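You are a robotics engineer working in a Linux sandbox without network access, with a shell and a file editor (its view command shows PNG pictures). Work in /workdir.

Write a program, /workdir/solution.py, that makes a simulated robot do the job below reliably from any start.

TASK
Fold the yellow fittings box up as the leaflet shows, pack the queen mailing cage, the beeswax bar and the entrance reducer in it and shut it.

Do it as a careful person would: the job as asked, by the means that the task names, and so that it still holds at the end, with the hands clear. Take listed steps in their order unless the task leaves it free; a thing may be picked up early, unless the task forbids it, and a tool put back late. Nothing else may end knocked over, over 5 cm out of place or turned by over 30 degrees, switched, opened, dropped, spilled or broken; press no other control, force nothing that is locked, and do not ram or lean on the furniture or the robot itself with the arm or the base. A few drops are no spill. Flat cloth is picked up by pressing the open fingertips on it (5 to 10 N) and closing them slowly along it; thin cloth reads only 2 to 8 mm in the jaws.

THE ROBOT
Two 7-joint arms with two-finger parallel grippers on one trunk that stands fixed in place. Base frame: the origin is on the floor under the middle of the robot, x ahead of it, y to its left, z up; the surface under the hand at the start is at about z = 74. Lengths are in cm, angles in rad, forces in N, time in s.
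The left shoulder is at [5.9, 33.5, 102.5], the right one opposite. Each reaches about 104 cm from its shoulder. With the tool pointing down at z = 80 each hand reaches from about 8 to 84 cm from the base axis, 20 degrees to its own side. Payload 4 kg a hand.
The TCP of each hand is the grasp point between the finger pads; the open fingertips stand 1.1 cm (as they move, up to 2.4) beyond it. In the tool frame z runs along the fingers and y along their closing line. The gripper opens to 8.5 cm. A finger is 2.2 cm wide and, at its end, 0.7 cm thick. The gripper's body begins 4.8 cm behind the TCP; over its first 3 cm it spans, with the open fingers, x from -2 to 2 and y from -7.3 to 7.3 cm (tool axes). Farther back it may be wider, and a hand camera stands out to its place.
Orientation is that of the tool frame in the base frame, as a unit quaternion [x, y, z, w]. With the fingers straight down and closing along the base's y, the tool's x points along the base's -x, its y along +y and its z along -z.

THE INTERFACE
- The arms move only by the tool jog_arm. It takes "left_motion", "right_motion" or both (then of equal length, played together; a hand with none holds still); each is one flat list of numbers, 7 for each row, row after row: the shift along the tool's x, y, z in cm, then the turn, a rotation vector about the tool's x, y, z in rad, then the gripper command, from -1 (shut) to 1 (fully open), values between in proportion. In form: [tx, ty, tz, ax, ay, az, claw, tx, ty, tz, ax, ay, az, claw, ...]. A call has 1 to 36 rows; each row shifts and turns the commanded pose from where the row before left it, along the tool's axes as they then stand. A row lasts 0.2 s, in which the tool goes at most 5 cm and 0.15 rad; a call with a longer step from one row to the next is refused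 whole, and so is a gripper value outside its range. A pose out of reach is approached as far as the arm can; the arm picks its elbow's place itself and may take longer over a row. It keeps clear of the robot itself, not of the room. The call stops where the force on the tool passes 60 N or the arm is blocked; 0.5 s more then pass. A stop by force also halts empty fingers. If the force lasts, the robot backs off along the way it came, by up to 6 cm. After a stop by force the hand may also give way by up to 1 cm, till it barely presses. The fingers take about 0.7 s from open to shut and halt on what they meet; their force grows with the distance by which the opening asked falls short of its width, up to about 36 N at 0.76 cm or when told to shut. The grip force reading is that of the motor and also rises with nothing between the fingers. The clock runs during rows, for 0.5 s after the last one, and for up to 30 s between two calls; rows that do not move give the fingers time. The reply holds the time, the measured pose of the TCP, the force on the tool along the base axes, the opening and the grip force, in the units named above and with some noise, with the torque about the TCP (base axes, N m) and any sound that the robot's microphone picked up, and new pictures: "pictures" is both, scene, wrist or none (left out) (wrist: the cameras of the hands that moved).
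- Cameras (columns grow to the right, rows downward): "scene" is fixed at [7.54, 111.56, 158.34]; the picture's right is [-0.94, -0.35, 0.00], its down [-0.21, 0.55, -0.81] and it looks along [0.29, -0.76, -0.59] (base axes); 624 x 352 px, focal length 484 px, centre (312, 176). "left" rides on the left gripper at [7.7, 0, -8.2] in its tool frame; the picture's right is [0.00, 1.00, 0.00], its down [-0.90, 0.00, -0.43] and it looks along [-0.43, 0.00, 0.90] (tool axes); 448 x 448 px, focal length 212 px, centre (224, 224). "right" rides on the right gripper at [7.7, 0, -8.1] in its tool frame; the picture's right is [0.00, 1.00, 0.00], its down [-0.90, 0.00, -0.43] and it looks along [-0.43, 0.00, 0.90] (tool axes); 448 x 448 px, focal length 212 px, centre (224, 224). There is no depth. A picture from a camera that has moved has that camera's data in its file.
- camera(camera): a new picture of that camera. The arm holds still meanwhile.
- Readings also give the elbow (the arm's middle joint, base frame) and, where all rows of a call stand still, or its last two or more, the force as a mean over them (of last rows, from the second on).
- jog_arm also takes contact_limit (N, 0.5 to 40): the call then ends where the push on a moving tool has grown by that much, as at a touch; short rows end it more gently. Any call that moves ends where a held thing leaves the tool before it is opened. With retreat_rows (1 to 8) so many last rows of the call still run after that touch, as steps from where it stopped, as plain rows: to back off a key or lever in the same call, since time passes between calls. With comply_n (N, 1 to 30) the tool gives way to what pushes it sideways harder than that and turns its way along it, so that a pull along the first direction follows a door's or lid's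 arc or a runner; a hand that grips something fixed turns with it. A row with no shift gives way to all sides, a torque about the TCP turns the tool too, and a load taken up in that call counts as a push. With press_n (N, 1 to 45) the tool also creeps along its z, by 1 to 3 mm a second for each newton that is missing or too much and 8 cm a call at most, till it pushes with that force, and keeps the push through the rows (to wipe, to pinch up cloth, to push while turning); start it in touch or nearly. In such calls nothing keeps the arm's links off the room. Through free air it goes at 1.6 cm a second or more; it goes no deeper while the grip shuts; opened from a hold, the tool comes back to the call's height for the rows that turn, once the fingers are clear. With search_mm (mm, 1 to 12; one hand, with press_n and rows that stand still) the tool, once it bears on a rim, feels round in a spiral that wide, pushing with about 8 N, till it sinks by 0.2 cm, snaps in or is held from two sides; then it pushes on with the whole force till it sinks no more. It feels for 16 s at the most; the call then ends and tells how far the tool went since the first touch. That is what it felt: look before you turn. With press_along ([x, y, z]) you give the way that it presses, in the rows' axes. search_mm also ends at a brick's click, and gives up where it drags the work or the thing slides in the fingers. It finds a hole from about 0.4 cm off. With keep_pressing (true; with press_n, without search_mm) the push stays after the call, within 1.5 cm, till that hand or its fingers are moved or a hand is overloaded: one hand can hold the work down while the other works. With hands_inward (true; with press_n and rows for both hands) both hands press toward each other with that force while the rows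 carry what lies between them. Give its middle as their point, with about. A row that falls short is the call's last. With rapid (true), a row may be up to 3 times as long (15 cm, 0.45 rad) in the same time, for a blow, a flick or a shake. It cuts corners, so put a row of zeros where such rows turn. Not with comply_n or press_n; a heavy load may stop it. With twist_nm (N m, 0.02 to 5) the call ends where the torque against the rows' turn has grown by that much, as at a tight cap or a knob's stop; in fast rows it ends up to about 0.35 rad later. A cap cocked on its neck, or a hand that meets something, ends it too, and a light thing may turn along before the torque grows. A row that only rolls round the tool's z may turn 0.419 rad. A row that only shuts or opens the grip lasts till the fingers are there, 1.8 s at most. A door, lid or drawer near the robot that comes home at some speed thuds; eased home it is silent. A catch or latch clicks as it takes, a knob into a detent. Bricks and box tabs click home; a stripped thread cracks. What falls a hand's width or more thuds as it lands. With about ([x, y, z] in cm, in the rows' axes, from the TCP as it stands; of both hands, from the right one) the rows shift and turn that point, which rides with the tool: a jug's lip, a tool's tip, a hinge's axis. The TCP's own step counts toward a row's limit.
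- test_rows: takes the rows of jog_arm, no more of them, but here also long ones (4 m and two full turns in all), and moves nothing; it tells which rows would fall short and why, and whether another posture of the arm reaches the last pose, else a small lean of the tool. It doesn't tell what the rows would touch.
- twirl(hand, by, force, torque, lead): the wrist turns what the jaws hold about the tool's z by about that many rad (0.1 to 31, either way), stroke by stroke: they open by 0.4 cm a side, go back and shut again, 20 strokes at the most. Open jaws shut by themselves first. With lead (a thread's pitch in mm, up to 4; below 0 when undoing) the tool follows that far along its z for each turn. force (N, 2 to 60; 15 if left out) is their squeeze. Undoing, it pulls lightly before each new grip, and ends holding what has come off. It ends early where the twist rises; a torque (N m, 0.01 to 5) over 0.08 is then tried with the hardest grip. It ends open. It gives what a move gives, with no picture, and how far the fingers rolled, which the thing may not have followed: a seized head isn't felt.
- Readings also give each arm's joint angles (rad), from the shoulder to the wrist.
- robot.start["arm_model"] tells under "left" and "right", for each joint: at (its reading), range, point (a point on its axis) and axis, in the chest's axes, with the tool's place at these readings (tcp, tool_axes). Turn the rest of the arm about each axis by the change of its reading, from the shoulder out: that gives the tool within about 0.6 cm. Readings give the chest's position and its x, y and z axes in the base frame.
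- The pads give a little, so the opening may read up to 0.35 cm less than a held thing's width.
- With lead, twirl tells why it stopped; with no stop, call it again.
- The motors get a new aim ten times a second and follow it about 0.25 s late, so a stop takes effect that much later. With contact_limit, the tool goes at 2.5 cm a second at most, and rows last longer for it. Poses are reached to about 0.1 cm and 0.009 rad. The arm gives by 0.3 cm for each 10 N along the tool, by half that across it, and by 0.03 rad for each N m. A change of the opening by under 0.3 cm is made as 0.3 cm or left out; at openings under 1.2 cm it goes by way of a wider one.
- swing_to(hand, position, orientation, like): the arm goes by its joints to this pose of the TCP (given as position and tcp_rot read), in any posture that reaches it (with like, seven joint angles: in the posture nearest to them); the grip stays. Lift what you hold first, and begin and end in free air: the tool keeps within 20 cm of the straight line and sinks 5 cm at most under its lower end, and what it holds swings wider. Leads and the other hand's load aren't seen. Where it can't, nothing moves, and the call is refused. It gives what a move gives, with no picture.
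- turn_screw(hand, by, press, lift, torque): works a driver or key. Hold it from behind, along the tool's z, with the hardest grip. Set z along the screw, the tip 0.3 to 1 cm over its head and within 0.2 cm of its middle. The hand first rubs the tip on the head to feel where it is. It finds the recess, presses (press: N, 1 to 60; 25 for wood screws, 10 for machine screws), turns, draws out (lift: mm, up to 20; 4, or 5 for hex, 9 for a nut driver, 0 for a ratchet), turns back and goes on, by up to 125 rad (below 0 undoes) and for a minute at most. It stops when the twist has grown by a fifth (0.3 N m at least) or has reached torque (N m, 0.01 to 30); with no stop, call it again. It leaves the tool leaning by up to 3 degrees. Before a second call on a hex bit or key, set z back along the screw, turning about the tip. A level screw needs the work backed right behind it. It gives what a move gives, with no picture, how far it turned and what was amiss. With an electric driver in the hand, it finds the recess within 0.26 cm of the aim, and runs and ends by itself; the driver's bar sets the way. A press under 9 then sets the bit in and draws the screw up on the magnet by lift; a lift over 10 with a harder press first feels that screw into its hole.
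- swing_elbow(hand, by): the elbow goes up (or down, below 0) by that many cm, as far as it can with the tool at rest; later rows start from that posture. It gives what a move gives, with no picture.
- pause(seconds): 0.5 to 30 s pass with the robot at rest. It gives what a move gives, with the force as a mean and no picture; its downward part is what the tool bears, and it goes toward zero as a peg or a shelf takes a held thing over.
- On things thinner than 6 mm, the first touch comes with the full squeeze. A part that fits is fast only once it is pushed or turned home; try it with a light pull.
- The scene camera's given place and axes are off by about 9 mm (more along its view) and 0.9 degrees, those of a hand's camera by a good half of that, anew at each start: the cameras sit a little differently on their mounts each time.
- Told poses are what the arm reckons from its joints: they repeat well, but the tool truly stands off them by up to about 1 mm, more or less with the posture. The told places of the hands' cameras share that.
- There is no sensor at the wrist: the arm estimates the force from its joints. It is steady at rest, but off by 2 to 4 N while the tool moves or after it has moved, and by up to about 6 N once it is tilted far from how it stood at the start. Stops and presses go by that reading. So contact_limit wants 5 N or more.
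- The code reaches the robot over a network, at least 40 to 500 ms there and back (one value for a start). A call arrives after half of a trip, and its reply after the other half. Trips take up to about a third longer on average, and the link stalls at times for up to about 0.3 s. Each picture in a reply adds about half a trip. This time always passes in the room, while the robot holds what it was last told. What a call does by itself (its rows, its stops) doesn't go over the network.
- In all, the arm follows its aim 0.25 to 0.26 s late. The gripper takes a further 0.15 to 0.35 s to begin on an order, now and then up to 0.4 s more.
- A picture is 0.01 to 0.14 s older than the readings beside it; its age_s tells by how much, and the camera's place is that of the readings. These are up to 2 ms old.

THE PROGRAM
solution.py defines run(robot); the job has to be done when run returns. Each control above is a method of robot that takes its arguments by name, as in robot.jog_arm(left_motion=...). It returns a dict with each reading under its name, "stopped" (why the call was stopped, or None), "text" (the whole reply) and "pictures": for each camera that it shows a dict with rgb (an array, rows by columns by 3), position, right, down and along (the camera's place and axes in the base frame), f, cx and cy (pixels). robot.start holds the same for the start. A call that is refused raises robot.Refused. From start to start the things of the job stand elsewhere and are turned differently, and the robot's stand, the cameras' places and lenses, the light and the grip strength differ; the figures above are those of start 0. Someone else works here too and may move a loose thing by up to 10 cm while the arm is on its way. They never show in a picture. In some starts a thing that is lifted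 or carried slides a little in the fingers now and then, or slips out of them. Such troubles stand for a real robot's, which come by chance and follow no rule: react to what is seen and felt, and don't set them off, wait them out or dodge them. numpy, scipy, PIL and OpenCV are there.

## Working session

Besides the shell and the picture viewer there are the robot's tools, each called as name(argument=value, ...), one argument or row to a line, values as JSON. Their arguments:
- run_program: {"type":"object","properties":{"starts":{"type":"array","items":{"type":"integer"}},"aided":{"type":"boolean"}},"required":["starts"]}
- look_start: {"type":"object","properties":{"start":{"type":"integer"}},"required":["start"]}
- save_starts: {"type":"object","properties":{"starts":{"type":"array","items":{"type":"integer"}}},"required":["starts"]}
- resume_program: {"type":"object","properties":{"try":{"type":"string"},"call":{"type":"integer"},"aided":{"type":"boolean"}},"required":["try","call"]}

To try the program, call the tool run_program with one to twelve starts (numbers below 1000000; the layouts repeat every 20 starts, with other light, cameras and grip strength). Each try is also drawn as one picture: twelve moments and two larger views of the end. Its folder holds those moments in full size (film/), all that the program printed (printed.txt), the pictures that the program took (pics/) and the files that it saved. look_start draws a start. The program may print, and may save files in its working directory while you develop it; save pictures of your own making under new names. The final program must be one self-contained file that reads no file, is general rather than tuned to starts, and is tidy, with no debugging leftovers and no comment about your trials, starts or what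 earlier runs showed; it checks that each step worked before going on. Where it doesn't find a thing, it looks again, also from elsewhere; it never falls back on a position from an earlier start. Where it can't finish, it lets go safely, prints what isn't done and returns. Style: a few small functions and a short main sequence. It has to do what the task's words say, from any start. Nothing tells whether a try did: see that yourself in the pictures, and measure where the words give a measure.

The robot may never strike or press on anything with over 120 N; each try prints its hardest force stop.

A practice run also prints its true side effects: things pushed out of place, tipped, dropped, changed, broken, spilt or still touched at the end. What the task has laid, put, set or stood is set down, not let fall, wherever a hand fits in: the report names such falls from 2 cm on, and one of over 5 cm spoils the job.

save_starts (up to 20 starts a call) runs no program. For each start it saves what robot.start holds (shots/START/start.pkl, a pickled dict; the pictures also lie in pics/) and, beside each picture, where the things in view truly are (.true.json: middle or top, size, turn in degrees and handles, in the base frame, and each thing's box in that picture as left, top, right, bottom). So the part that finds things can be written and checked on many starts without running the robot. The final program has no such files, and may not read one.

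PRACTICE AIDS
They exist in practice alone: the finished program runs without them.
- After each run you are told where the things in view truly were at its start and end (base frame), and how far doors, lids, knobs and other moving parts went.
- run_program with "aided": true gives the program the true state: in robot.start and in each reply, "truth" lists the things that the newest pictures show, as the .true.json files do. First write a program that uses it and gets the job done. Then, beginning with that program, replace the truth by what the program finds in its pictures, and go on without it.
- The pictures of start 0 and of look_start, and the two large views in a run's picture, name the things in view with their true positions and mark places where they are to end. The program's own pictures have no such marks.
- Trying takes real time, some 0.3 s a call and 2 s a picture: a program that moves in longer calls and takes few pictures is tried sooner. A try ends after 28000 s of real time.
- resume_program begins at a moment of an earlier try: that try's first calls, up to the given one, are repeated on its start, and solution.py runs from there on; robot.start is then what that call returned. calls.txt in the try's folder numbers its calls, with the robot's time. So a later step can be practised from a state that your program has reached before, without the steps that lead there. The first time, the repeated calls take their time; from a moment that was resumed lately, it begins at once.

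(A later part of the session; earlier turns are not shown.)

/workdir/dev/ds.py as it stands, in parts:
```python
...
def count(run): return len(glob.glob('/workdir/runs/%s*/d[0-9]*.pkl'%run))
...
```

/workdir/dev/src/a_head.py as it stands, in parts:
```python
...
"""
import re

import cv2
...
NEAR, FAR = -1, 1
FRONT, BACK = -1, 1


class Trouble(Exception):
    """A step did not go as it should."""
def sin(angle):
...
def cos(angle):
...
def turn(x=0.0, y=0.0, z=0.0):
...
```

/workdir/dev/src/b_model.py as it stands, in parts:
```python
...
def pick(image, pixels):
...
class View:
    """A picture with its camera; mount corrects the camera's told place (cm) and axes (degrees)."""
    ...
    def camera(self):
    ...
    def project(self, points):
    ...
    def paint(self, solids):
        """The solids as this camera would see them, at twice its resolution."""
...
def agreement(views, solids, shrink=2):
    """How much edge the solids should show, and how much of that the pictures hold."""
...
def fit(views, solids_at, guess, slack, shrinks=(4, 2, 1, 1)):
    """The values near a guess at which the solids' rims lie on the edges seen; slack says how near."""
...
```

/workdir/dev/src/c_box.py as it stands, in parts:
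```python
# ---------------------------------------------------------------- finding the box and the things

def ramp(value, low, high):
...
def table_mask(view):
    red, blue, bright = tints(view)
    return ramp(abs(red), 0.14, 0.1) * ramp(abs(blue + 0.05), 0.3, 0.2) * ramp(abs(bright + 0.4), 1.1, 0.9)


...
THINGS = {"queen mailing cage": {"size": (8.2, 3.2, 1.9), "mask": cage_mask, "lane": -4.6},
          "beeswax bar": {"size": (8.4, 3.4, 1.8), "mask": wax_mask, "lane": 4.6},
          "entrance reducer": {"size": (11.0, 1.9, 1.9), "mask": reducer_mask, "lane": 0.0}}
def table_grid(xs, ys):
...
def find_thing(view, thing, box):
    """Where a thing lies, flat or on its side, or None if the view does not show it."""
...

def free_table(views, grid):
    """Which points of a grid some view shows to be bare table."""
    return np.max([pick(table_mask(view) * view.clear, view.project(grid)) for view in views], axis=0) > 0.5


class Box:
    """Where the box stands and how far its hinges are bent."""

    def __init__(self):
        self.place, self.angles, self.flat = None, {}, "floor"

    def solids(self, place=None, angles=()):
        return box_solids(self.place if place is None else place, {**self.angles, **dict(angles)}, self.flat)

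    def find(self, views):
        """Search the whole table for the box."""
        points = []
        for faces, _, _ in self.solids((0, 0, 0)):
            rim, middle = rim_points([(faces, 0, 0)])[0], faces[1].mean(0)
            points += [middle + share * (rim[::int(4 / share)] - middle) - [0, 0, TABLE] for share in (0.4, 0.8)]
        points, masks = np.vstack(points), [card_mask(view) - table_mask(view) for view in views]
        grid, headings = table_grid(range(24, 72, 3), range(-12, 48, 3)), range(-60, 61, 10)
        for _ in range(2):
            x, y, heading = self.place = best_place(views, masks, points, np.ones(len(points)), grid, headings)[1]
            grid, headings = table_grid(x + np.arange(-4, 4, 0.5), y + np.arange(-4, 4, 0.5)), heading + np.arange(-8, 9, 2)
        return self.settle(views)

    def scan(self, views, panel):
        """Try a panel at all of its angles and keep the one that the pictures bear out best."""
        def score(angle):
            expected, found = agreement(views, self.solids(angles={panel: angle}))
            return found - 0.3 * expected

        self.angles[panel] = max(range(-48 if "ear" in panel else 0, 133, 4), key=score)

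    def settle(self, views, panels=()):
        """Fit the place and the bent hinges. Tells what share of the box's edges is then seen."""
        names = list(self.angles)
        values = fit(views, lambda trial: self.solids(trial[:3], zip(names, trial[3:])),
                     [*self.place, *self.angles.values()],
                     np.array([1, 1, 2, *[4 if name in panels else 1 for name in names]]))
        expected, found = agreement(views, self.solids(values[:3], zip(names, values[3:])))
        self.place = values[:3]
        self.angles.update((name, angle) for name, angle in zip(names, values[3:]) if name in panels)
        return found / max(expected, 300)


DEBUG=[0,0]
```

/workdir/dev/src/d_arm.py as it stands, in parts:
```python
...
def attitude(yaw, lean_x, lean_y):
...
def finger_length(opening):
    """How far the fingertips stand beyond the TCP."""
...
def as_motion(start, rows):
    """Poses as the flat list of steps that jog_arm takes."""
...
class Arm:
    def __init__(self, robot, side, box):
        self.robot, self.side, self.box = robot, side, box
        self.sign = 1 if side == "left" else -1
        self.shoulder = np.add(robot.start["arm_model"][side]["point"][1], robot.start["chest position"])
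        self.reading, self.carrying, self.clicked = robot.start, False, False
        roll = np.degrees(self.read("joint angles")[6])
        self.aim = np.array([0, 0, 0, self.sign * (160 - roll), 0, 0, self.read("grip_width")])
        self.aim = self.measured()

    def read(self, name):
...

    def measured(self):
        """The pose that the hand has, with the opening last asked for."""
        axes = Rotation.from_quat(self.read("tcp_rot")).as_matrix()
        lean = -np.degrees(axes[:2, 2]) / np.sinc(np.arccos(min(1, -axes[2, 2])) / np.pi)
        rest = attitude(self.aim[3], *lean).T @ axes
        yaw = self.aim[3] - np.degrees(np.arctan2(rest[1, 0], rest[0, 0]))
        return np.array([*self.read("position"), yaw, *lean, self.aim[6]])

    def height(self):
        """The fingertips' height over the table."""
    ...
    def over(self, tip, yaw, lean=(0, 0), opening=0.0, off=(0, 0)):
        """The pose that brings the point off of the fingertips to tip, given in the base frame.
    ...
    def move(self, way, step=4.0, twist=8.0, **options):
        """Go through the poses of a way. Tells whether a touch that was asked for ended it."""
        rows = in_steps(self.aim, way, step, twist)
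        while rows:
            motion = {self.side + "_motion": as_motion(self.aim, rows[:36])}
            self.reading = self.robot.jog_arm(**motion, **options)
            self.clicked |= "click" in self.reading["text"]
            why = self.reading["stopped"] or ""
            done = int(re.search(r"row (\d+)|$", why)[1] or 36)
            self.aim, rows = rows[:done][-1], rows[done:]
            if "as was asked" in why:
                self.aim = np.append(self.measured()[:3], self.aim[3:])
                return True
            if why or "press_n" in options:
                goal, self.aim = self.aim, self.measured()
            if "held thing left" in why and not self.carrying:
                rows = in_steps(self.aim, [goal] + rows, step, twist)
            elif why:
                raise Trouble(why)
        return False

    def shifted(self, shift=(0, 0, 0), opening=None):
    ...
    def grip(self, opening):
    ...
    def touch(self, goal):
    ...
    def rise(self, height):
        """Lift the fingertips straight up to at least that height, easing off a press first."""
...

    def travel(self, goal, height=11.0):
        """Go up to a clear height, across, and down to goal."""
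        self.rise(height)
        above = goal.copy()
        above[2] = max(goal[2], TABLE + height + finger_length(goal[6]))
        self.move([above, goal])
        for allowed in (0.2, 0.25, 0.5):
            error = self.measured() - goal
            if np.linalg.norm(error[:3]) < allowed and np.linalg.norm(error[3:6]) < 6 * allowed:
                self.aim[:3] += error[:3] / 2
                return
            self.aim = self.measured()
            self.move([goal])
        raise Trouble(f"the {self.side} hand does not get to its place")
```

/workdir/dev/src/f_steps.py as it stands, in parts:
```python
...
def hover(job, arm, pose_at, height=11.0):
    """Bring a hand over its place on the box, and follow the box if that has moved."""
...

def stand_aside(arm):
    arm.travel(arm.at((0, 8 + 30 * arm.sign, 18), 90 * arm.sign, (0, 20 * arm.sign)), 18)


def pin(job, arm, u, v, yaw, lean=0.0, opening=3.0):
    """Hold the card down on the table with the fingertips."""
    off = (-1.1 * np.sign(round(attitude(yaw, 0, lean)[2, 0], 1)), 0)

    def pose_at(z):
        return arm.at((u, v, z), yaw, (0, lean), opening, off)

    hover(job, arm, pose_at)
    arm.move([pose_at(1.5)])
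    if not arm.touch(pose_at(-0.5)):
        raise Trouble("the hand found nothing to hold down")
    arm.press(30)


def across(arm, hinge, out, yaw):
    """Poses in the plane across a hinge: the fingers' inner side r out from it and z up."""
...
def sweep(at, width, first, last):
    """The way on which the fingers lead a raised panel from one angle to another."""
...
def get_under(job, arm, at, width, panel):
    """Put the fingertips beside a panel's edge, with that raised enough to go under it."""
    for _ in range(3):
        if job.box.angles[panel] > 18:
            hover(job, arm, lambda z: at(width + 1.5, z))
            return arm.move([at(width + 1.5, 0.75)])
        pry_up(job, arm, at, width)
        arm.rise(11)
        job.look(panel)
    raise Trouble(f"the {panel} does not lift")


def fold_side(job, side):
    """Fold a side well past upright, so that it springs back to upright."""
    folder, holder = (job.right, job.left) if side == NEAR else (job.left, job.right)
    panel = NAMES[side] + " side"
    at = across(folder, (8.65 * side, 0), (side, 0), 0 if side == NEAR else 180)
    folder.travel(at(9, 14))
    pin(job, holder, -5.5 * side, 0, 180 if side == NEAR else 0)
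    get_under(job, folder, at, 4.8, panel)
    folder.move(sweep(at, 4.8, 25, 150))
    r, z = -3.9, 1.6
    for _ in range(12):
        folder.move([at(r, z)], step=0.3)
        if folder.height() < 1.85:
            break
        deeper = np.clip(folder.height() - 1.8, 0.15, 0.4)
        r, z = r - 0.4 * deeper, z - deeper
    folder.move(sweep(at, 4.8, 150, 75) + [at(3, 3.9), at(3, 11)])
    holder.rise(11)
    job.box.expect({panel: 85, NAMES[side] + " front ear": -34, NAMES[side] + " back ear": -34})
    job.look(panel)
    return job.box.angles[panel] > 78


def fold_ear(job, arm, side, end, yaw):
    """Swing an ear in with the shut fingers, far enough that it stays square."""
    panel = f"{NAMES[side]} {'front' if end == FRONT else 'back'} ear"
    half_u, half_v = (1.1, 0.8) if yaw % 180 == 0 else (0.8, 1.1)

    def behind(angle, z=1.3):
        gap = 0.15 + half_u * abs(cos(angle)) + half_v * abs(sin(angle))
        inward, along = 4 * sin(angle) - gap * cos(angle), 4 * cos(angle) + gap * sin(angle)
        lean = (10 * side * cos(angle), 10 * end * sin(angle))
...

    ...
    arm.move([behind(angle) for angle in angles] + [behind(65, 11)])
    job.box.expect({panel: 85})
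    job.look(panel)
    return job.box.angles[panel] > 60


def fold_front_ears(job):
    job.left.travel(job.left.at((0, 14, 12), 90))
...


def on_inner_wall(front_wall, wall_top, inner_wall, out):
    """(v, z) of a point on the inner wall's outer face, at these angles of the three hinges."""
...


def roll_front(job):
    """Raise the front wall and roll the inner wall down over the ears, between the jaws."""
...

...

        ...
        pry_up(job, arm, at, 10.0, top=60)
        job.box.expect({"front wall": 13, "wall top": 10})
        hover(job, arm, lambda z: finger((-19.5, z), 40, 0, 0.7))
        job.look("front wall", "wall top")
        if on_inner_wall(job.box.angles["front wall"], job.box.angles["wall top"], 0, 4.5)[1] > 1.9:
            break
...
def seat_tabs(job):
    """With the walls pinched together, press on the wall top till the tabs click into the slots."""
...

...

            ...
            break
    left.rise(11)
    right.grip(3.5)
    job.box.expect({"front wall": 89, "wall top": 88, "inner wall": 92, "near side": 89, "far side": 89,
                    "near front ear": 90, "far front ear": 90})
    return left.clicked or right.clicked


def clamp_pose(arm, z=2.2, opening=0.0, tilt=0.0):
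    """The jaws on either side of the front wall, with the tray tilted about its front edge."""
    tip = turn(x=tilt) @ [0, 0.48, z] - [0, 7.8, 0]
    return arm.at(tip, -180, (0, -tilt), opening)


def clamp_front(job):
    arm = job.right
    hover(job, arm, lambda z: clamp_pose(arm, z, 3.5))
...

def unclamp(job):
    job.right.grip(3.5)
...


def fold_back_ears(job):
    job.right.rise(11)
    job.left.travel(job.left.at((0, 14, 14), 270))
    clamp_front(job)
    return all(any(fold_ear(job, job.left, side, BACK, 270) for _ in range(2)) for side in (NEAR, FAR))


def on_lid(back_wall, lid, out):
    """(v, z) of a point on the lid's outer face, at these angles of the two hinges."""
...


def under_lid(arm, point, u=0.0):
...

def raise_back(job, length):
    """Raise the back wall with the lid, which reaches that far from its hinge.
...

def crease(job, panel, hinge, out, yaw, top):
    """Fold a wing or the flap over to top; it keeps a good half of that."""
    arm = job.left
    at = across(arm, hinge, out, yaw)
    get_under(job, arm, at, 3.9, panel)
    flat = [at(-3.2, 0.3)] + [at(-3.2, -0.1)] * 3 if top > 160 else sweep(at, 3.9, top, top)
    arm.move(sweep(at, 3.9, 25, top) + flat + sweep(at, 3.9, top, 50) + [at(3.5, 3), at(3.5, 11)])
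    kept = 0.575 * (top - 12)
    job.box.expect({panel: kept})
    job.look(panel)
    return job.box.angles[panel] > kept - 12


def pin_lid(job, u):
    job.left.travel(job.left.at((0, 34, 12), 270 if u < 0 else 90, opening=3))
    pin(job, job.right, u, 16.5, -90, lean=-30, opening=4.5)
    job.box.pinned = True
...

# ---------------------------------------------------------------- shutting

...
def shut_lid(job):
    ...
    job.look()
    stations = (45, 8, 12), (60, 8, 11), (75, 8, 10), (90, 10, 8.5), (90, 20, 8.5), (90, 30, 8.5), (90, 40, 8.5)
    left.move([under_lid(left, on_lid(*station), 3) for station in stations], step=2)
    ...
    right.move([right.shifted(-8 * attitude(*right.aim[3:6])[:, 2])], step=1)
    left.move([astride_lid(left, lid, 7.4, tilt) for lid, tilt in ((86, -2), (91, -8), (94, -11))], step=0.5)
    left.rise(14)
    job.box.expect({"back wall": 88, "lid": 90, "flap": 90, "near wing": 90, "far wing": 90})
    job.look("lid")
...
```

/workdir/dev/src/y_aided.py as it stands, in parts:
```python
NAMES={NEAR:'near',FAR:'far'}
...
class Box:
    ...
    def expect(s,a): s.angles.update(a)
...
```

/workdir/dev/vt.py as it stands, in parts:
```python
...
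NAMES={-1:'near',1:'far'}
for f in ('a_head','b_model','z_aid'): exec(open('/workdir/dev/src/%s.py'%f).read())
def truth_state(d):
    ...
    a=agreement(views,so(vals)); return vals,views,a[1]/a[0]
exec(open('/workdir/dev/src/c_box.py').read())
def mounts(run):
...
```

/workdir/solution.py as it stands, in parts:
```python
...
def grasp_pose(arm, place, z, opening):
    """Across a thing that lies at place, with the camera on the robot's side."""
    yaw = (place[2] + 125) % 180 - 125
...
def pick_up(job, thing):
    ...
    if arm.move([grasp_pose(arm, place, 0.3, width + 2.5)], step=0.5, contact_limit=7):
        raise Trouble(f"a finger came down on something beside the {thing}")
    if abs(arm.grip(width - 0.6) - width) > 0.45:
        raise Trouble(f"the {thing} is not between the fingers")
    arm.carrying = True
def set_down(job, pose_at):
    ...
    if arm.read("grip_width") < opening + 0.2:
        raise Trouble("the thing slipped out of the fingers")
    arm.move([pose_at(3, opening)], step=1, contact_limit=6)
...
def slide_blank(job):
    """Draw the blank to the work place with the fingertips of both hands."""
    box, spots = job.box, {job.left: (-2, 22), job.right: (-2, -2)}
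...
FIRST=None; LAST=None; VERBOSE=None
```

```bash
cd /workdir; cp -r dev/src dev/src_aided; python3 - <<'E'
def sub(p,*pairs):
    p='dev/src/'+p; s=open(p).read()
    for a,b in pairs:
        assert s.count(a)==1,(p,a,s.count(a)); s=s.replace(a,b)
    open(p,'w').write(s)
def between(p,a,b,new):
    p='dev/src/'+p; s=open(p).read(); i=s.index(a); j=s.index(b,i) if b else len(s); open(p,'w').write(s[:i]+new+s[j:])
sub('a_head.py',("import re\n","import itertools\nimport re\n"),("FRONT, BACK = -1, 1\n","FRONT, BACK = -1, 1\nNAMES = {NEAR: \"near\", FAR: \"far\"}\n"))
sub('c_box.py',
("    return ramp(abs(red), 0.14, 0.1) * ramp(abs(blue + 0.05), 0.3, 0.2) * ramp(abs(bright + 0.4), 1.1, 0.9)",
 "    alike = ramp(abs(red), 0.14, 0.1) * ramp(abs(blue + 0.05), 0.3, 0.2) * ramp(abs(bright + 0.4), 1.1, 0.9)\n    return alike * (view.rgb[..., 0] < 240)"),
("table_grid(range(24, 72, 3), range(-12, 48, 3)), range(-60, 61, 10)","table_grid(np.arange(24, 72, 1.5), np.arange(-12, 48, 1.5)), range(-60, 61, 5)"),
("table_grid(x + np.arange(-4, 4, 0.5), y + np.arange(-4, 4, 0.5)), heading + np.arange(-8, 9, 2)","table_grid(*np.add.outer([x, y], np.arange(-3, 3, 0.5))), heading + np.arange(-6, 7)"))
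between('c_box.py','def free_table','class Box','''def free_table(views, box, grid):
    """Which points of a grid some view shows to be bare table or the blank."""
    masks = [np.maximum(table_mask(view), cv2.dilate(view.paint(box.solids())[::2, ::2], np.ones((7, 7))) > 0)
             for view in views]
    return np.max([pick(mask * view.clear, view.project(grid)) for view, mask in zip(views, masks)], axis=0) > 0.5


''')
between('c_box.py','    def scan','    def settle','''    def follow(self, views):
        """Bring the place up to date, with a wide search if the box is not where it was."""
        near = self.settle(views), *self.place
        share, *place = near if near[0] > 0.55 else max(near, (self.find(views) - 0.1, *self.place))
        self.place = np.array(place)
        if share < 0.3:
            raise Trouble("the box cannot be made out")

    def measure(self, views, *panels):
        """Try panels at all of their angles and keep those that the pictures bear out best."""
        def score(angles):
            expected, found = agreement(views, self.solids(angles=zip(panels, angles)))
            return found - 0.3 * expected

        spans = [range(-48, 121, 4) if "ear" in panel else range(0, 109, 4) for panel in panels]
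        self.angles.update(zip(panels, max(itertools.product(*spans), key=score)))
        self.settle(views, panels)
        return self.angles[panels[0]]

''')
sub('d_arm.py',
("        self.reading, self.carrying, self.clicked = robot.start, False, False\n","        self.reading, self.mount, self.carrying, self.clicked = robot.start, np.zeros(6), False, False\n"),
('''    def measured(self):''','''    def view(self):
        picture = self.robot.camera(camera=self.side)["pictures"][self.side]
        return View(picture, self.read("grip_width"), self.mount)

    def measured(self):'''),
('''            why = self.reading["stopped"] or ""
''','''            why = self.reading["stopped"] or re.search(r".*out of reach.*|$", self.reading["text"])[0]
'''),
('''    def travel(self''','''    def lift_elbow(self):
        self.reading = self.robot.swing_elbow(hand=self.side, by=40)

    def let_go(self):
        """Put down what the hand holds, open it a little and draw it back."""
        self.aim, holding = self.measured(), self.carrying and self.read("grip_width") > self.aim[6] + 0.2
        self.carrying = False
        if holding:
            self.touch(self.shifted((0, 0, -self.height())))
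        if self.height() < 15:
            self.grip(min(self.read("grip_width") + 1.5, 8.5))
            self.move([self.shifted(-back * attitude(*self.aim[3:6])[:, 2]) for back in (1, 2, 8)], step=1)

    def travel(self'''))
F='f_steps.py'
between(F,'def stand_aside','def pin(','')
sub(F,('''        if job.box.angles[panel] > 18:''','''        if job.box.angles.get(panel, 0) > 18:'''),
('''        arm.rise(11)
        job.look(panel)
    raise Trouble(f"the {panel} does not lift")''','''        arm.travel(at(width - 2, 11))
        job.box.angles[panel] = 26
        job.look()
        job.measure(panel)
    raise Trouble(f"the {panel} does not lift")'''),
('''    holder.rise(11)
    job.box.expect({panel: 85, NAMES[side] + " front ear": -34, NAMES[side] + " back ear": -34})
    job.look(panel)
    return job.box.angles[panel] > 78
''','''    job.overview({panel: 85, NAMES[side] + " front ear": -34, NAMES[side] + " back ear": -34})
    return job.measure(panel) > 78
'''),
('''    panel = f"{NAMES[side]} {'front' if end == FRONT else 'back'} ear"
''',''),
('''    job.box.expect({panel: 85})
    job.look(panel)
    return job.box.angles[panel] > 60
''',''))
between(F,'def fold_front_ears','def on_inner_wall','''def fold_ears(job, arm, end, yaw, least):
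    ears = {side: f"{name} {'front' if end == FRONT else 'back'} ear" for side, name in NAMES.items()}
    for side, ear in ears.items():
        if job.box.angles[ear] < least:
            fold_ear(job, arm, side, end, yaw)
            job.box.angles[ear] = 84
    job.overview()
    return min(job.measure(ear) for ear in ears.values()) >= least


def fold_front_ears(job):
    pin(job, job.left, 0, 6, 90, lean=25)
    job.box.angles.update({"near side": 82, "far side": 82})
    return fold_ears(job, job.right, FRONT, 0, 70)


''')
sub(F,('''        job.box.expect({"front wall": 13, "wall top": 10})
''','''        job.box.angles.update({"front wall": 11, "wall top": 11})
'''),
('''        job.look("front wall", "wall top")
        if on_inner_wall(job.box.angles["front wall"], job''','''        if on_inner_wall(job.measure("front wall", "wall top"), job'''),
('''    left.rise(11)
    right.grip(3.5)
    job.box.expect({"front wall": 89, "wall top": 88, "inner wall": 92, "near side": 89, "far side": 89,
                    "near front ear": 90, "far front ear": 90})
    return left.clicked or right.clicked
''','''    return left.clicked or right.clicked


def fold_front(job):
    pin(job, job.left, 0, 6, 90, lean=25)
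    roll_front(job)
    clicked = seat_tabs(job)
    job.overview({"front wall": 89.5, "wall top": 87, "inner wall": 93.5, "near side": 89.3, "far side": 89.3,
                  "near front ear": 89.6, "far front ear": 89.6})
    return clicked
'''))
between(F,'def unclamp','def on_lid','''def fold_back_ears(job):
    clamp_front(job)
    return fold_ears(job, job.left, BACK, 270, 80)


''')
between(F,'def raise_back','def crease(','''def raise_back(job):
    """Raise the back wall with the lid.

    The right hand, clamped on the front wall, tips the tray so that the left gets under the lid.
    """
    left, right = job.left, job.right
    out = 12.6 if job.box.angles.get("flap", 0) > 30 else 16.5
    clamp_front(job)
    left.travel(under_lid(left, (18 + out, 1.6)), 22)
    right.move([clamp_pose(right, tilt=10)], twist=3)
    if left.move([under_lid(left, (12.46 + out, 1.6))], step=1, contact_limit=10):
        raise Trouble("the hand does not get under the lid")
    right.move([clamp_pose(right)], twist=3)
    angles = [*range(10, 91, 10), 90, 70, 50, 35, 20]
    way = [under_lid(left, on_lid(angle, 8, np.interp(angle, [40, 80], [out, 10]))) for angle in angles]
    left.move(way + [under_lid(left, (35, 10))], step=2)
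    job.overview({"back wall": 37, "lid": 5})
    return job.measure("back wall", "lid") > 25


def lay_lid_back(job):
    """Lay the lid on the table again, where its wings and flap can be creased."""
    arm = job.left
    clamp_front(job)
    points = [on_lid(angle, 0, 12) + [-0.8 * sin(angle), 0.3 + 0.8 * cos(angle)] for angle in range(55, 0, -10)]
    arm.travel(arm.at((0, 14, 20), 180, (0, 15)), 22)
    arm.move([arm.at((0, *point), 180, (0, 15)) for point in points + [(24.4, 0.45)] * 3], step=2)
    job.overview({"back wall": 7, "lid": 4})
    return job.measure("back wall", "lid") < 15


''')
between(F,'def crease(','# ------------------------------------------------------------'+'---- shutting','''def crease(job, panel, hinge, out, yaw, top):
    """Fold a wing or the flap over to top; it keeps a good half of that."""
    arm = job.left
    at = across(arm, hinge, out, yaw)
    arm.travel(arm.at((0, 36, 14), yaw, opening=3), 14)
    pin(job, job.right, 3 if out[0] < 0 else -3, 16.5, -90, lean=-30, opening=4.5)
    job.box.flat = "lid"
    get_under(job, arm, at, 3.9, panel)
    dwell = [at(-3.2, 0.3)] + [at(-3.2, -0.1)] * 3 if top > 160 else sweep(at, 3.9, top, top)
    arm.move(sweep(at, 3.9, 25, top) + dwell + sweep(at, 3.9, top, 50) + [at(3.5, 3), at(3.5, 11)])
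    kept = 0.57 * (top - 12)
    job.overview({panel: kept})
    return job.measure(panel) > kept - 12


''')
sub(F,('''    stations = (45, 8, 12),''','''    left.travel(under_lid(left, (33, 7), 3), 22)
    stations = (22, 5, 11), (45, 8, 12),'''),
("(91, -8), (94, -11))","(90, -7), (92, -9))"))
between(F,'    left.rise(14)\n',None,'''    job.overview({"back wall": 88, "lid": 92, "flap": 87, "near wing": 89, "far wing": 89})
    tucked = job.measure("back wall", "lid") + job.box.angles["lid"] > 174
    return tucked and min(job.measure(name + " wing") for name in NAMES.values()) > 70


''')
E
cat > dev/src/g_rest.py <<'E'
# ---------------------------------------------------------------- carrying the things

def look_around(job):
    """Views of the table and of the box from the right hand, one after the other."""
    arm = job.right
    x, y, _ = job.box.place
    for tip, lean in (((44, -8, 17), 0), ((54, -9, 17), -15), ((x + 3, y - 6, 17), 0), ((38, -18, 17), 0),
                      ((54, -20, 17), -15), ((x - 12, y - 8, 20), 0), ((x + 10, y - 8, 20), -10)):
        arm.travel(arm.over(tip, 0, (lean, 0), 8.5), 17)
        yield arm.view()


def search(views, thing, box):
    return next((place for place in (find_thing(view, thing, box) for view in views) if place is not None), None)


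def grasp_pose(arm, place, z, opening):
    """Across a thing that lies at place, with the camera on the robot's side."""
    yaw = (place[2] + 125) % 180 - 125
    return arm.over((*place[:2], z), yaw, opening=opening)


def pick_up(job, thing, place):
    arm, (_, width, height) = job.right, THINGS[thing]["size"]
    for _ in range(4):
        if place is None:
            raise Trouble(f"the {thing} is not to be seen")
        arm.travel(grasp_pose(arm, place, 8, width + 2.5), 9)
        aimed, place = place, find_thing(arm.view(), thing, job.box)
        if place is not None and np.linalg.norm((place - aimed)[:2]) < 1.5:
            break
    else:
        raise Trouble(f"the {thing} keeps moving")
    place[2] = aimed[2] + (place[2] - aimed[2] + 90) % 180 - 90
    above = arm.over((*place[:2], 6), arm.aim[3] + place[2] - aimed[2], opening=width + 2.5)
    arm.move([above])
    if arm.move([arm.shifted((0, 0, -5.45))], step=0.5, contact_limit=8):
        raise Trouble(f"a finger came down on something beside the {thing}")
    if not any(arm.grip(size - 0.6) > size - 0.4 for size in (width, height, 1.0)):
        raise Trouble(f"the {thing} is not between the fingers")
    arm.carrying = True


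def set_down(arm, pose_at):
    if arm.read("grip_width") < arm.aim[6] + 0.2:
        raise Trouble("the thing slipped out of the fingers")
    if not arm.move([pose_at(2)], step=1, contact_limit=8):
        arm.touch(pose_at(-0.2))
    if arm.height() > 1.5:
        arm.rise(7)
        raise Trouble("the thing came down on something else")
    arm.carrying = False
    arm.grip(arm.aim[6] + 1.5)
    arm.rise(9)


def pack(job, thing):
    arm, lane = job.right, THINGS[thing]["lane"]
    place = search(look_around(job), thing, job.box)
    pick_up(job, thing, place)
    opening, clear = arm.aim[6], 4 if in_frame(place[:2], job.box.place)[1] < -15 else 7

    def pose_at(z, v=0.2):
        return arm.at((lane, v, z), -90, opening=opening)

    arm.travel(pose_at(clear, -16), clear)
    hover(job, arm, pose_at, 7)
    set_down(arm, pose_at)
    arm.travel(arm.at((lane, -3, 12), -90, opening=8.5), 12)
    place = find_thing(arm.view(), thing, job.box)
    if place is None:
        place = search(look_around(job), thing, job.box)
    return place is None or np.all(np.abs(in_frame(place[:2], job.box.place)) < 7)


# ---------------------------------------------------------------- making room

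def in_frame(points, place):
    return (points - place[:2]) @ turn(z=place[2])[:2, :2]


def find_blank(job):
    if job.box.find([job.left.view(), job.right.view()]) > 0.5:
        return True
    job.left.travel(job.left.over((*np.random.uniform([40, 10], [52, 28]), 30), 0, opening=8.5), 24)
    return False


def calibrate(job, arm, stations):
    """Look at the blank from several sides, and fit the camera's true place along with the blank's."""
    views = []
    for u, v, z, yaw in stations:
        arm.travel(arm.at((u, v, z), yaw, opening=8.5), 12)
        views.append(arm.view())

    def solids(values):
        for view in views:
            view.mount = values[3:]
        return job.box.solids(values[:3])

    values = fit(views, solids, [*job.box.place, *arm.mount], np.array([9, 9, 9, *[0.6] * 6]), (4, 4, 4, 2, 1, 1))
    if any(found < 0.6 * expected for expected, found in (agreement([view], solids(values)) for view in views)):
        job.box.find(views[-1:])
        raise Trouble("the views of the blank do not agree")
    job.box.place, arm.mount = values[:3], values[3:]


def survey(job):
    """Learn the cameras' true places, and choose a work place that leaves room before the leaflet."""
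    left, right = job.left, job.right
    calibrate(job, left, ((4, 6, 20, 0), (4, 24, 16, 0), (0, 17, 4, 90), (-4, 10, 14, 180)))
    left.travel(left.over((46, 34, 22), 90, opening=8.5), 18)
    grid = table_grid(range(42, 64), range(18, 43))
    blocked = (~free_table([left.view()], job.box, grid)).sum(axis=1) > 1
    job.work_place = np.array([max(np.append(grid[blocked, 0, 0], 63).min() - 19, 36), 20, 0])
    left.travel(left.over((42, job.box.place[1] + 32, 22), 90), 22)
    calibrate(job, right, ((4, -16, 16, 0), (4, 0, 20, 0), (0, -12, 4, -90), (-4, -6, 14, -180)))
    return True


def in_the_way(job, points, margin):
    """Which points the blank passes on its way to the work place, or the hand that folds it there."""
    passed = np.zeros(points.shape[:-1], bool)
    for share in np.linspace(0, 1, 12):
        spots = in_frame(points[..., :2], job.box.place + share * (job.work_place - job.box.place))
        passed |= (abs(spots[..., 0]) < 14 + margin) & (spots[..., 1] > -18 - margin - 3 * (share == 1))
    return passed


def clear_away(job):
    """Move a thing that lies on the blank or in its way to the freest spot of the table."""
    views, arm = list(itertools.islice(look_around(job), 4)), job.right
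    for thing, about in THINGS.items():
        place = search(views, thing, job.box)
        if place is None:
            continue
        body = place[:2] + np.outer([-0.5, 0, 0.5], [cos(place[2]), sin(place[2])]) * about["size"][0]
        if in_the_way(job, body, 2).any():
            grid = table_grid(range(26, 72), range(-40, 10))
            free = free_table(views, job.box, grid) & ~in_the_way(job, grid, 2)
            room = cv2.distanceTransform(np.pad(np.uint8(free), 1), cv2.DIST_L2, 5)[1:-1, 1:-1]
            room[(abs(grid[..., 0] - 48) > 13) | (grid[..., 1] < -28)] = 0
            spot = *grid.reshape(-1, 3)[room.argmax(), :2], 0
            pick_up(job, thing, place)
            arm.travel(grasp_pose(arm, spot, 4, arm.aim[6]), 4)
            set_down(arm, lambda z: grasp_pose(arm, spot, z, arm.aim[6]))
            return False
    return True


def slide_blank(job):
    """Draw the blank to the work place with the fingertips of both hands."""
    box, spots = job.box, {job.left: (-2, 22), job.right: (-2, -2)}

    def poses(z):
        return {arm: arm.at((*spot, z), 90 * arm.sign, opening=3) for arm, spot in spots.items()}

    job.left.travel(poses(11)[job.left])
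    hover(job, job.right, lambda z: poses(z)[job.right])
    if np.all(np.abs(job.work_place - box.place) < [1.0, 1.5, 2.5]):
        job.overview()
        return True
    for arm in spots:
        arm.travel(poses(1.5)[arm])
        arm.touch(poses(-0.5)[arm])
    start, ways = box.place, []
    for share in np.linspace(0, 1, 30):
        box.place = start + (job.work_place - start) * share
        ways.append(poses(0))
    motions = {arm.side + "_motion": as_motion(ways[0][arm], [way[arm] for way in ways[:1] * 5 + ways]) for arm in spots}
    reading = job.robot.jog_arm(**motions, press_n=15)
    for arm in spots:
        arm.reading = reading
        arm.aim = arm.measured()
    for arm in spots:
        arm.rise(11)
    return False


E
cat > dev/src/h_main.py <<'E'
# ---------------------------------------------------------------- the job

class Job:
    def __init__(self, robot):
        self.robot, self.box, self.views, self.work_place = robot, Box(), [], None
        self.left, self.right = Arm(robot, "left", self.box), Arm(robot, "right", self.box)

    def look(self):
        self.views = [self.left.view(), self.right.view()]
        self.box.follow(self.views)

    def measure(self, *panels):
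        return self.box.measure(self.views, *panels)

    def overview(self, expected=()):
        """Take both hands off the box and look at it from above, expecting these new angles."""
        if self.right.height() < 4 and self.right.aim[6] < 1.3:
            self.right.grip(3.5)
        self.left.rise(22)
        self.right.rise(11)
        for arm, v in ((self.right, -14), (self.left, 21))[::1 if self.right.aim[1] > self.box.place[1] else -1]:
            arm.travel(arm.at((6, v, 22), 0, opening=8.5), 22)
            arm.lift_elbow()
        self.box.angles.update(expected)
        self.box.flat = "floor"
        self.look()

    def carry_out(self, tries, step, *details):
        """Repeat a step till its own check is passed; after a trouble, let go and begin it anew."""
        trouble = None
        for _ in range(tries):
            try:
                if trouble and self.work_place is not None:
                    self.overview()
                trouble = None
                if step(self, *details):
                    return True
            except (Trouble, self.robot.Refused) as error:
                trouble = error
                print(f"{step.__name__}: {trouble}")
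                self.let_go()
        return False

    def let_go(self):
        for arm in (self.left, self.right):
            try:
                arm.let_go()
            except (Trouble, self.robot.Refused) as error:
                print(f"letting go: {error}")


STEPS = [
    ("find the blank", 4, find_blank),
    ("survey the table", 3, survey),
    ("clear the blank's way", 10, clear_away),
    ("slide the blank to the work place", 10, slide_blank),
    ("fold up the near side", 4, fold_side, NEAR),
    ("fold up the far side", 4, fold_side, FAR),
    ("fold in the front ears", 4, fold_front_ears),
    ("roll the front wall over and seat its tabs", 4, fold_front),
    ("fold in the back ears", 4, fold_back_ears),
    ("raise the back wall", 3, raise_back),
    ("lay the lid back", 3, lay_lid_back),
    ("crease the flap", 3, crease, "flap", (0, 26.75), (0, 1), 270, 108),
    ("crease the far wing", 3, crease, "far wing", (8.2, 20.3), (1, 0), 180, 170),
    ("crease the near wing", 3, crease, "near wing", (-8.2, 20.3), (-1, 0), 0, 170),
    ("stand the lid up", 3, raise_back),
    *[(f"pack the {thing}", 8, pack, thing) for thing in THINGS],
    ("shut the lid", 3, shut_lid)]


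def run(robot):
    job = Job(robot)
    for number, (_, *step) in enumerate(STEPS):
        if not job.carry_out(*step):
            job.let_go()
            print("Not done: " + "; ".join(name for name, *_ in STEPS[number:]))
            return
    print("The box is folded, packed and shut.")
E
cat > dev/src/z_dev.py <<'E'


import pickle, time, sys, traceback
np.set_printoptions(precision=2, suppress=True, linewidth=200)
DEBUG=[0,0]
def log(*a):
    with open('log.txt','a') as f: print(*a,file=f)
print=(lambda P:lambda *a,**k:P(*a,**k) if k else (P(*a),log('  !!',*a)))(print)
TRUE={'left side':'near side','right side':'far side','left front ear':'near front ear','right front ear':'far front ear','left back ear':'near back ear','right back ear':'far back ear','front wall':'front wall','wall top':'wall top','inner wall':'inner wall','back wall':'back wall','lid':'lid','lid flap':'flap','left lid wing':'near wing','right lid wing':'far wing'}
def short(n): return ''.join(w[0] for w in n.split()).upper() if ' ' in n else n.upper()[:3]
def true_state(truths):
    T={}
    for t in truths: T[t['name'].replace('yellow fittings box','').strip() or 'box']=t
    A=[];B=[]
    for n,q in (('box',(0,0)),('back wall',(0,7.65)),('front wall',(0,-7.65)),('left side',(-8.65,0)),('right side',(8.65,0))):
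        if n in T: A.append(q); B.append(T[n]['centre' if n=='box' else 'pivot'][:2])
    place=None
    if len(A)>2:
        A=np.array(A,float);B=np.array(B); a=A-A.mean(0); c=B-B.mean(0); yaw=np.degrees(np.arctan2((a[:,0]*c[:,1]-a[:,1]*c[:,0]).sum(),(a*c).sum()))
        place=np.array([*(B.mean(0)-turn(z=yaw)[:2,:2]@A.mean(0)),yaw])
    return place,{TRUE[n]:T[n]['now'] for n in T if n in TRUE},T
class Spy:
    def __init__(s,robot): s._r=robot; s.start=robot.start; s.Refused=robot.Refused; s.n=0; s.truth={}; s.fresh=[]; s.elbow=99; s.t=0; s.k=0
    def __getattr__(s,name):
        def call(**k):
            if VERBOSE and name=='jog_arm': k['pictures']='both'
            r=getattr(s._r,name)(**k); s.n+=1; s.t=r.get('time_s',s.t); box=JOB.box
            for t in r.get('truth') or []: s.truth[t['name']]=t; s.fresh.append(t)
            if name=='jog_arm' and box.place is not None:
                h='left' if 'left_motion' in k else 'right'; Q=Rotation.from_quat(r[h+'_tcp_rot']).as_matrix(); B=turn(z=box.place[2])
                tip=B.T@(r[h+'_position']+Q[:,2]*finger_length(r[h+'_grip_width'])-[*box.place[:2],74])
                line='%d %s %s tip %s F %s w %.2f %s'%(s.n,sys._getframe(2).f_code.co_name,h[0],tip,np.round(B.T@r[h+'_force']),r[h+'_grip_width'],'touch' if r['stopped'] else '')
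                if VERBOSE:
                    p,a,_=true_state(r.get('truth') or []); log('     ',line,'' if p is None else B[:2,:2].T@(p-box.place)[:2],' '.join('%s=%.0f'%(short(n),v) for n,v in a.items() if n in VERBOSE))
                with open('moves.txt','a') as f: print(line,r[h+'_elbow'],r[h+'_joint angles'],file=f)
                s.elbow=min(s.elbow,r['right_elbow'][1]-s.start['right_elbow'][1])
                if 'heard' in r['text']: log('   %d'%s.n,re.search('heard.*',r['text'])[0])
            return r
        return call
def wrap(owner,name):
    def deco(f):
        old=owner[name] if isinstance(owner,dict) else getattr(owner,name); new=lambda *a,**k:f(old,*a,**k)
        owner.__setitem__(name,new) if isinstance(owner,dict) else setattr(owner,name,new)
    return deco
def dump(kind,views,**k):
    R=JOB.robot; R.k+=1; b=JOB.box
    pickle.dump(dict(kind=kind,stage=JOB.stage,pics=[{**v.picture,'rgb':cv2.imencode('.png',v.picture['rgb'])[1]} for v in views],opening=[v.opening for v in views],mounts=[v.mount for v in views],truth=R.fresh,known=dict(R.truth),place=b.place,angles=dict(b.angles),flat=b.flat,n=R.n,**k),open('d%03d.pkl'%R.k,'wb'))
@wrap(View,'__init__')
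def _(old,s,p,o,*a): old(s,p,o,*a); s.opening=o
@wrap(Box,'settle')
def _(old,s,*a): s.q=old(s,*a); return s.q
@wrap(Box,'find')
def _(old,s,views): q=old(s,views); log('   wide search',s.place,'q %.2f'%q); return q
@wrap(Box,'follow')
def _(old,s,views):
    R=JOB.robot; dump('look',views); was=s.place
    try: old(s,views)
    finally:
        P=true_state(R.fresh)[0]; e=np.zeros(3) if P is None or s.flat=='lid' else s.place-P; JOB.err.append(e)
        if (abs(e)>[.15,.15,.5]).any() or s.q<.6 or abs(s.place-was).max()>1.2: log('  %d look%d'%(R.n,R.k),s.place,'moved',s.place-was,'err',e,'q %.2f'%s.q)
@wrap(Job,'look')
def _(old,s): s.robot.fresh=[]; old(s)
@wrap(Box,'measure')
def _(old,s,views,*panels):
    R=JOB.robot; r=old(s,views,*panels); A=true_state(R.fresh)[1]
    JOB.line+=' '+','.join('%s=%.0f'%(short(p),s.angles[p])+('/%.0f'%A[p] if p in A else '') for p in panels)+'(%d q%.2f)'%(R.k,s.q); return r
@wrap(globals(),'find_thing')
def _(old,view,thing,box):
    p=old(view,thing,box); T=JOB.robot.truth.get(thing)
    if not hasattr(view,'dumped'): dump('find',[view]); view.dumped=JOB.robot.k
    e='' if p is None or T is None else '/%.1f'%np.hypot(*(p[:2]-T['centre'][:2]))
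    JOB.line+=' %s%d:%s'%(thing[0],view.dumped,'-' if p is None else '%.0f,%.0f%s'%(*p[:2],e)); return p
@wrap(globals(),'fit')
def _(old,views,*a):
    x=old(views,*a)
    if len(views)>2: dump('survey',views); P=true_state(JOB.robot.fresh)[0]; log('   calib',x[:3],'err',None if P is None else x[:3]-P,x[3:],[round(float(f/e),2) for e,f in (agreement([v],a[0](x)) for v in views)])
    return x
def run(robot):
    global JOB
    job=JOB=Job(Spy(robot)); R=job.robot; job.err=[np.zeros(3)]; on=FIRST is None
    if not on:
        st=pickle.loads(STATE); job.box.place,job.box.angles,job.left.mount,job.right.mount,job.work_place=st
    for name,tries,step,*details in STEPS:
        on|=FIRST is not None and FIRST in name
        if not on: continue
        pickle.dump((job.box.place,job.box.angles,job.left.mount,job.right.mount,job.work_place),open('state_%d.pk'%R.n,'wb'))
        def traced(j,*d):
            j.line=''; j.stage=name; n=R.n; r='TROUBLE'; R.elbow=99
            try: r=step(j,*d); return r
            finally: log('%d %s:%s%s%s'%(n,name[:22],j.line,'' if r is not False and r!='TROUBLE' and r else ' => %s'%r,' ELBOW %.0f'%R.elbow if R.elbow<-3 else ''))
        traced.__name__=step.__name__; job.stage=name
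        if not job.carry_out(tries,traced,*details): job.let_go(); log('FAILED',name); break
        if step is survey: log('   work',job.work_place)
        if LAST and LAST in name: break
    else: log('DONE')
    log('t %.0f'%R.t,'rms',np.sqrt(np.mean(np.square(job.err),0)))
E
cat > dev/mk3 <<'E'
#!/bin/bash
# mk3 [first] [last] [verbose panels] [state file]: dev build with logging; "mk3 final" builds the clean one
cd /workdir/dev/src; cat a_head.py b_model.py c_box.py d_arm.py f_steps.py g_rest.py h_main.py | grep -v "DEBUG" > /workdir/solution.py
if [ "$1" != final ]; then cat z_dev.py >> /workdir/solution.py
echo "FIRST=${1:-None}; LAST=${2:-None}; VERBOSE=${3:-None}" >> /workdir/solution.py
[ -n "$4" ] && python3 -c "print('STATE=',open('/workdir/$4','rb').read())" >> /workdir/solution.py; fi
python3 -m py_compile /workdir/solution.py
E
chmod +x dev/mk3; for f in a_head b_model c_box d_arm; do printf '%s\n\n\n' "$(cat dev/src/$f.py)" > dev/src/$f.py; done; rm dev/src/y_aided.py; dev/mk3; python3 -c "import solution"; sed -i 's/DEBUG=\[0,0\]//' dev/src/c_box.py; printf '%s\n\n\n' "$(cat dev/src/c_box.py)" > dev/src/c_box.py
```

```text
(no output)
```

run_program(
  starts=[2,12],
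  aided=true,
)

```text
start 2: the program ran to its end; ended at 473 s after 255 calls; force stops 0; side effects: none; picture: runs/049_start2/film.png
truly, at the start (base frame, cm): yellow fittings box middle [47.1, 25.6, 74.1], turned -9.0 degrees; queen mailing cage middle [42.2, -8.5, 75.0], turned 167.0 degrees; yellow fittings box inside top [47.1, 25.7, 74.3], turned -9.0 degrees; beeswax bar middle [42.8, 0.0, 74.9], turned 92.0 degrees; entrance reducer middle [63.9, -2.1, 74.9], turned -123.0 degrees; yellow fittings box back wall middle [48.7, 35.5, 74.1], turned to -0.0 degrees (shut 90.0, open 0.0); yellow fittings box right back ear middle [59.6, 33.7, 74.1], turned to 0.0 degrees (shut 90.0, open 0.0); yellow fittings box lid middle [50.3, 44.9, 74.1], turned to 0.0 degrees (shut 90.0, open 0.0); yellow fittings box right lid wing middle [60.2, 43.6, 74.1], turned to 0.0 degrees (shut 90.0, open 0.0); yellow fittings box right side middle [58.0, 23.8, 74.1], turned to 0.0 degrees (shut 90.0, open 0.0); yellow fittings box left back ear middle [37.8, 37.2, 74.1], turned to 0.0 degrees (shut 90.0, open 0.0); yellow fittings box left lid wing middle [40.4, 46.8, 74.1], turned to 0.0 degrees (shut 90.0, open 0.0); yellow fittings box left side middle [36.2, 27.3, 74.1], turned to 0.0 degrees (shut 90.0, open 0.0); yellow fittings box lid flap middle [51.7, 53.9, 74.1], turned to 0.0 degrees (shut 90.0, open 0.0); yellow fittings box front wall middle [45.5, 15.6, 74.1], turned to -0.0 degrees (shut 90.0, open 0.0); fittings box leaflet middle [80.0, 40.5, 87.3], turned -74.0 degrees
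truly, at the end (base frame, cm): yellow fittings box middle [45.2, 20.7, 74.1], turned -2.0 degrees; queen mailing cage middle [42.2, -8.5, 75.0], turned 167.0 degrees; yellow fittings box inside top [45.2, 20.9, 74.3], turned -2.0 degrees; beeswax bar middle [55.0, -11.9, 74.9], turned -180.0 degrees; entrance reducer middle [63.9, -2.1, 74.9], turned -123.0 degrees; yellow fittings box wall top middle [44.7, 7.9, 74.2], turned to -0.0 degrees (shut 90.0, open 0.0); yellow fittings box inner wall middle [44.6, 5.2, 74.2], turned to -0.0 degrees (shut 90.0, open 0.0); yellow fittings box front wall middle [44.8, 10.7, 74.2], turned to 0.1 degrees (shut 90.0, open 0.0); yellow fittings box right front ear middle [55.8, 10.0, 74.2], turned to 0.1 degrees (shut 90.0, open 0.0); yellow fittings box right side middle [56.3, 20.3, 74.2], turned to 0.1 degrees (shut 90.0, open 0.0); yellow fittings box left side middle [36.6, 21.1, 76.6], turned to 90.2 degrees (shut 90.0, open 0.0); yellow fittings box left front ear middle [34.5, 11.5, 76.6], turned to -35.7 degrees (shut 90.0, open 0.0); yellow fittings box back wall middle [45.6, 30.8, 74.2], turned to 0.0 degrees (shut 90.0, open 0.0); yellow fittings box right back ear middle [56.7, 30.3, 74.2], turned to 0.1 degrees (shut 90.0, open 0.0); yellow fittings box left back ear middle [35.4, 30.7, 76.6], turned to -35.8 degrees (shut 90.0, open 0.0); yellow fittings box lid middle [46.1, 40.3, 74.2], turned to -0.0 degrees (shut 90.0, open 0.0)
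truly, parts that move: yellow fittings box back wall turns from 90 (shut) to 0 (open) degrees: -0 at the start, -0 to 0.1 on the way, 0 at the end; yellow fittings box right back ear turns from 90 (shut) to 0 (open) degrees: 0 at the start, 0 to 0.1 on the way, 0.1 at the end; yellow fittings box lid turns from 90 (shut) to 0 (open) degrees: 0 at the start, -0.1 to 0 on the way, -0 at the end; yellow fittings box right lid wing turns from 90 (shut) to 0 (open) degrees: 0 at the start, 0 to 0.1 on the way, 0.1 at the end; yellow fittings box right side turns from 90 (shut) to 0 (open) degrees: 0 at the start, 0 to 0.1 on the way, 0.1 at the end; yellow fittings box left back ear turns from 90 (shut) to 0 (open) degrees: 0 at the start, -73 to 0.1 on the way, -35.8 at the end; yellow fittings box left lid wing turns from 90 (shut) to 0 (open) degrees: 0 at the start, 0 to 0.2 on the way, 0.2 at the end; yellow fittings box left side turns from 90 (shut) to 0 (open) degrees: 0 at the start, 0 to 159.4 on the way, 90.2 at the end
clear_away: the queen mailing cage is not to be seen
clear_away: the queen mailing cage keeps moving
clear_away: the queen mailing cage is not to be seen
clear_away: the queen mailing cage is not to be seen
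fold_side: right hand out of reach, approached as far as the arm can: row 6 (row 6: the arm would meet the other arm; short by 0.4 cm and 0.0 rad)
fold_side: right hand out of reach, approached as far as the arm can: row 6 (row 6: the arm would meet the other arm; short by 0.5 cm and 0.0 rad)
fold_side: right hand out of reach, approached as far as the arm can: row 1 (row 1: the arm would meet the other arm; short by 0.5 cm and 0.0 rad)
fold_side: the right hand does not get to its place

start 12: the program ran to its end; ended at 369 s after 207 calls; force stops 0; side effects: none; picture: runs/049_start12/film.png
truly, at the start (base frame, cm): yellow fittings box middle [37.6, 18.3, 74.1], turned 23.0 degrees; queen mailing cage middle [27.5, -2.7, 75.0], turned -174.0 degrees; yellow fittings box inside top [37.5, 18.5, 74.3], turned 23.0 degrees; beeswax bar middle [44.5, -7.2, 74.9], turned 97.0 degrees; entrance reducer middle [55.9, 1.3, 74.9], turned -113.0 degrees; fittings box leaflet middle [68.3, 35.0, 87.3], turned -74.0 degrees; yellow fittings box right back ear middle [43.9, 31.8, 74.1], turned to 0.0 degrees (shut 90.0, open 0.0); yellow fittings box right lid wing middle [39.2, 40.6, 74.1], turned to 0.0 degrees (shut 90.0, open 0.0); yellow fittings box right side middle [47.8, 22.6, 74.1], turned to 0.0 degrees (shut 90.0, open 0.0); yellow fittings box back wall middle [33.7, 27.6, 74.1], turned to -0.0 degrees (shut 90.0, open 0.0); yellow fittings box lid middle [30.0, 36.4, 74.1], turned to 0.0 degrees (shut 90.0, open 0.0); yellow fittings box inner wall middle [43.6, 4.0, 74.1], turned to 0.0 degrees (shut 90.0, open 0.0); yellow fittings box lid flap middle [26.5, 44.8, 74.1], turned to 0.0 degrees (shut 90.0, open 0.0); yellow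 fittings box right front ear middle [51.7, 13.1, 74.1], turned to -0.0 degrees (shut 90.0, open 0.0); yellow fittings box wall top middle [42.5, 6.5, 74.1], turned to -0.0 degrees (shut 90.0, open 0.0); yellow fittings box front wall middle [41.5, 9.0, 74.1], turned to -0.0 degrees (shut 90.0, open 0.0)
truly, at the end (base frame, cm): yellow fittings box middle [38.5, 20.2, 74.1], turned 3.0 degrees; queen mailing cage middle [59.8, -14.0, 75.0], turned 180.0 degrees; yellow fittings box inside top [38.5, 20.4, 74.3], turned 3.0 degrees; beeswax bar middle [44.5, -7.2, 74.9], turned 97.0 degrees; entrance reducer middle [34.9, -16.0, 74.9], turned 0.0 degrees; yellow fittings box lid middle [37.4, 39.8, 74.1], turned to -0.0 degrees (shut 90.0, open 0.0); yellow fittings box lid flap middle [36.8, 48.9, 74.2], turned to 0.3 degrees (shut 90.0, open 0.0); yellow fittings box front wall middle [39.1, 10.1, 74.2], turned to 0.0 degrees (shut 90.0, open 0.0); yellow fittings box left lid wing middle [27.3, 39.5, 74.2], turned to 0.3 degrees (shut 90.0, open 0.0); yellow fittings box left side middle [27.5, 19.5, 74.2], turned to 0.1 degrees (shut 90.0, open 0.0); yellow fittings box wall top middle [39.3, 7.4, 74.2], turned to -0.0 degrees (shut 90.0, open 0.0); yellow fittings box right lid wing middle [47.4, 40.7, 74.2], turned to 0.2 degrees (shut 90.0, open 0.0); yellow fittings box back wall middle [37.9, 30.3, 74.1], turned to 0.0 degrees (shut 90.0, open 0.0); yellow fittings box left front ear middle [28.1, 9.3, 74.2], turned to 0.0 degrees (shut 90.0, open 0.0); yellow fittings box right side middle [49.6, 20.8, 74.2], turned to 0.0 degrees (shut 90.0, open 0.0); yellow fittings box inner wall middle [39.4, 4.7, 74.2], turned to -0.0 degrees (shut 90.0, open 0.0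)
truly, parts that move: yellow fittings box right back ear turns from 90 (shut) to 0 (open) degrees: 0 at the start, 0 to 0.1 on the way, 0 at the end; yellow fittings box right lid wing turns from 90 (shut) to 0 (open) degrees: 0 at the start, 0 to 0.2 on the way, 0.2 at the end; yellow fittings box right side turns from 90 (shut) to 0 (open) degrees: 0 at the start, 0 to 0 on the way, 0 at the end; yellow fittings box back wall turns from 90 (shut) to 0 (open) degrees: -0 at the start, -0 to -0 on the way, 0 at the end; yellow fittings box lid turns from 90 (shut) to 0 (open) degrees: 0 at the start, 0 to 0 on the way, -0 at the end; yellow fittings box inner wall turns from 90 (shut) to 0 (open) degrees: 0 at the start, 0 to 0 on the way, -0 at the end; yellow fittings box lid flap turns from 90 (shut) to 0 (open) degrees: 0 at the start, 0 to 0.3 on the way, 0.3 at the end; yellow fittings box right front ear turns from 90 (shut) to 0 (open) degrees: -0 at the start, -0 to -0 on the way, 0 at the end
```

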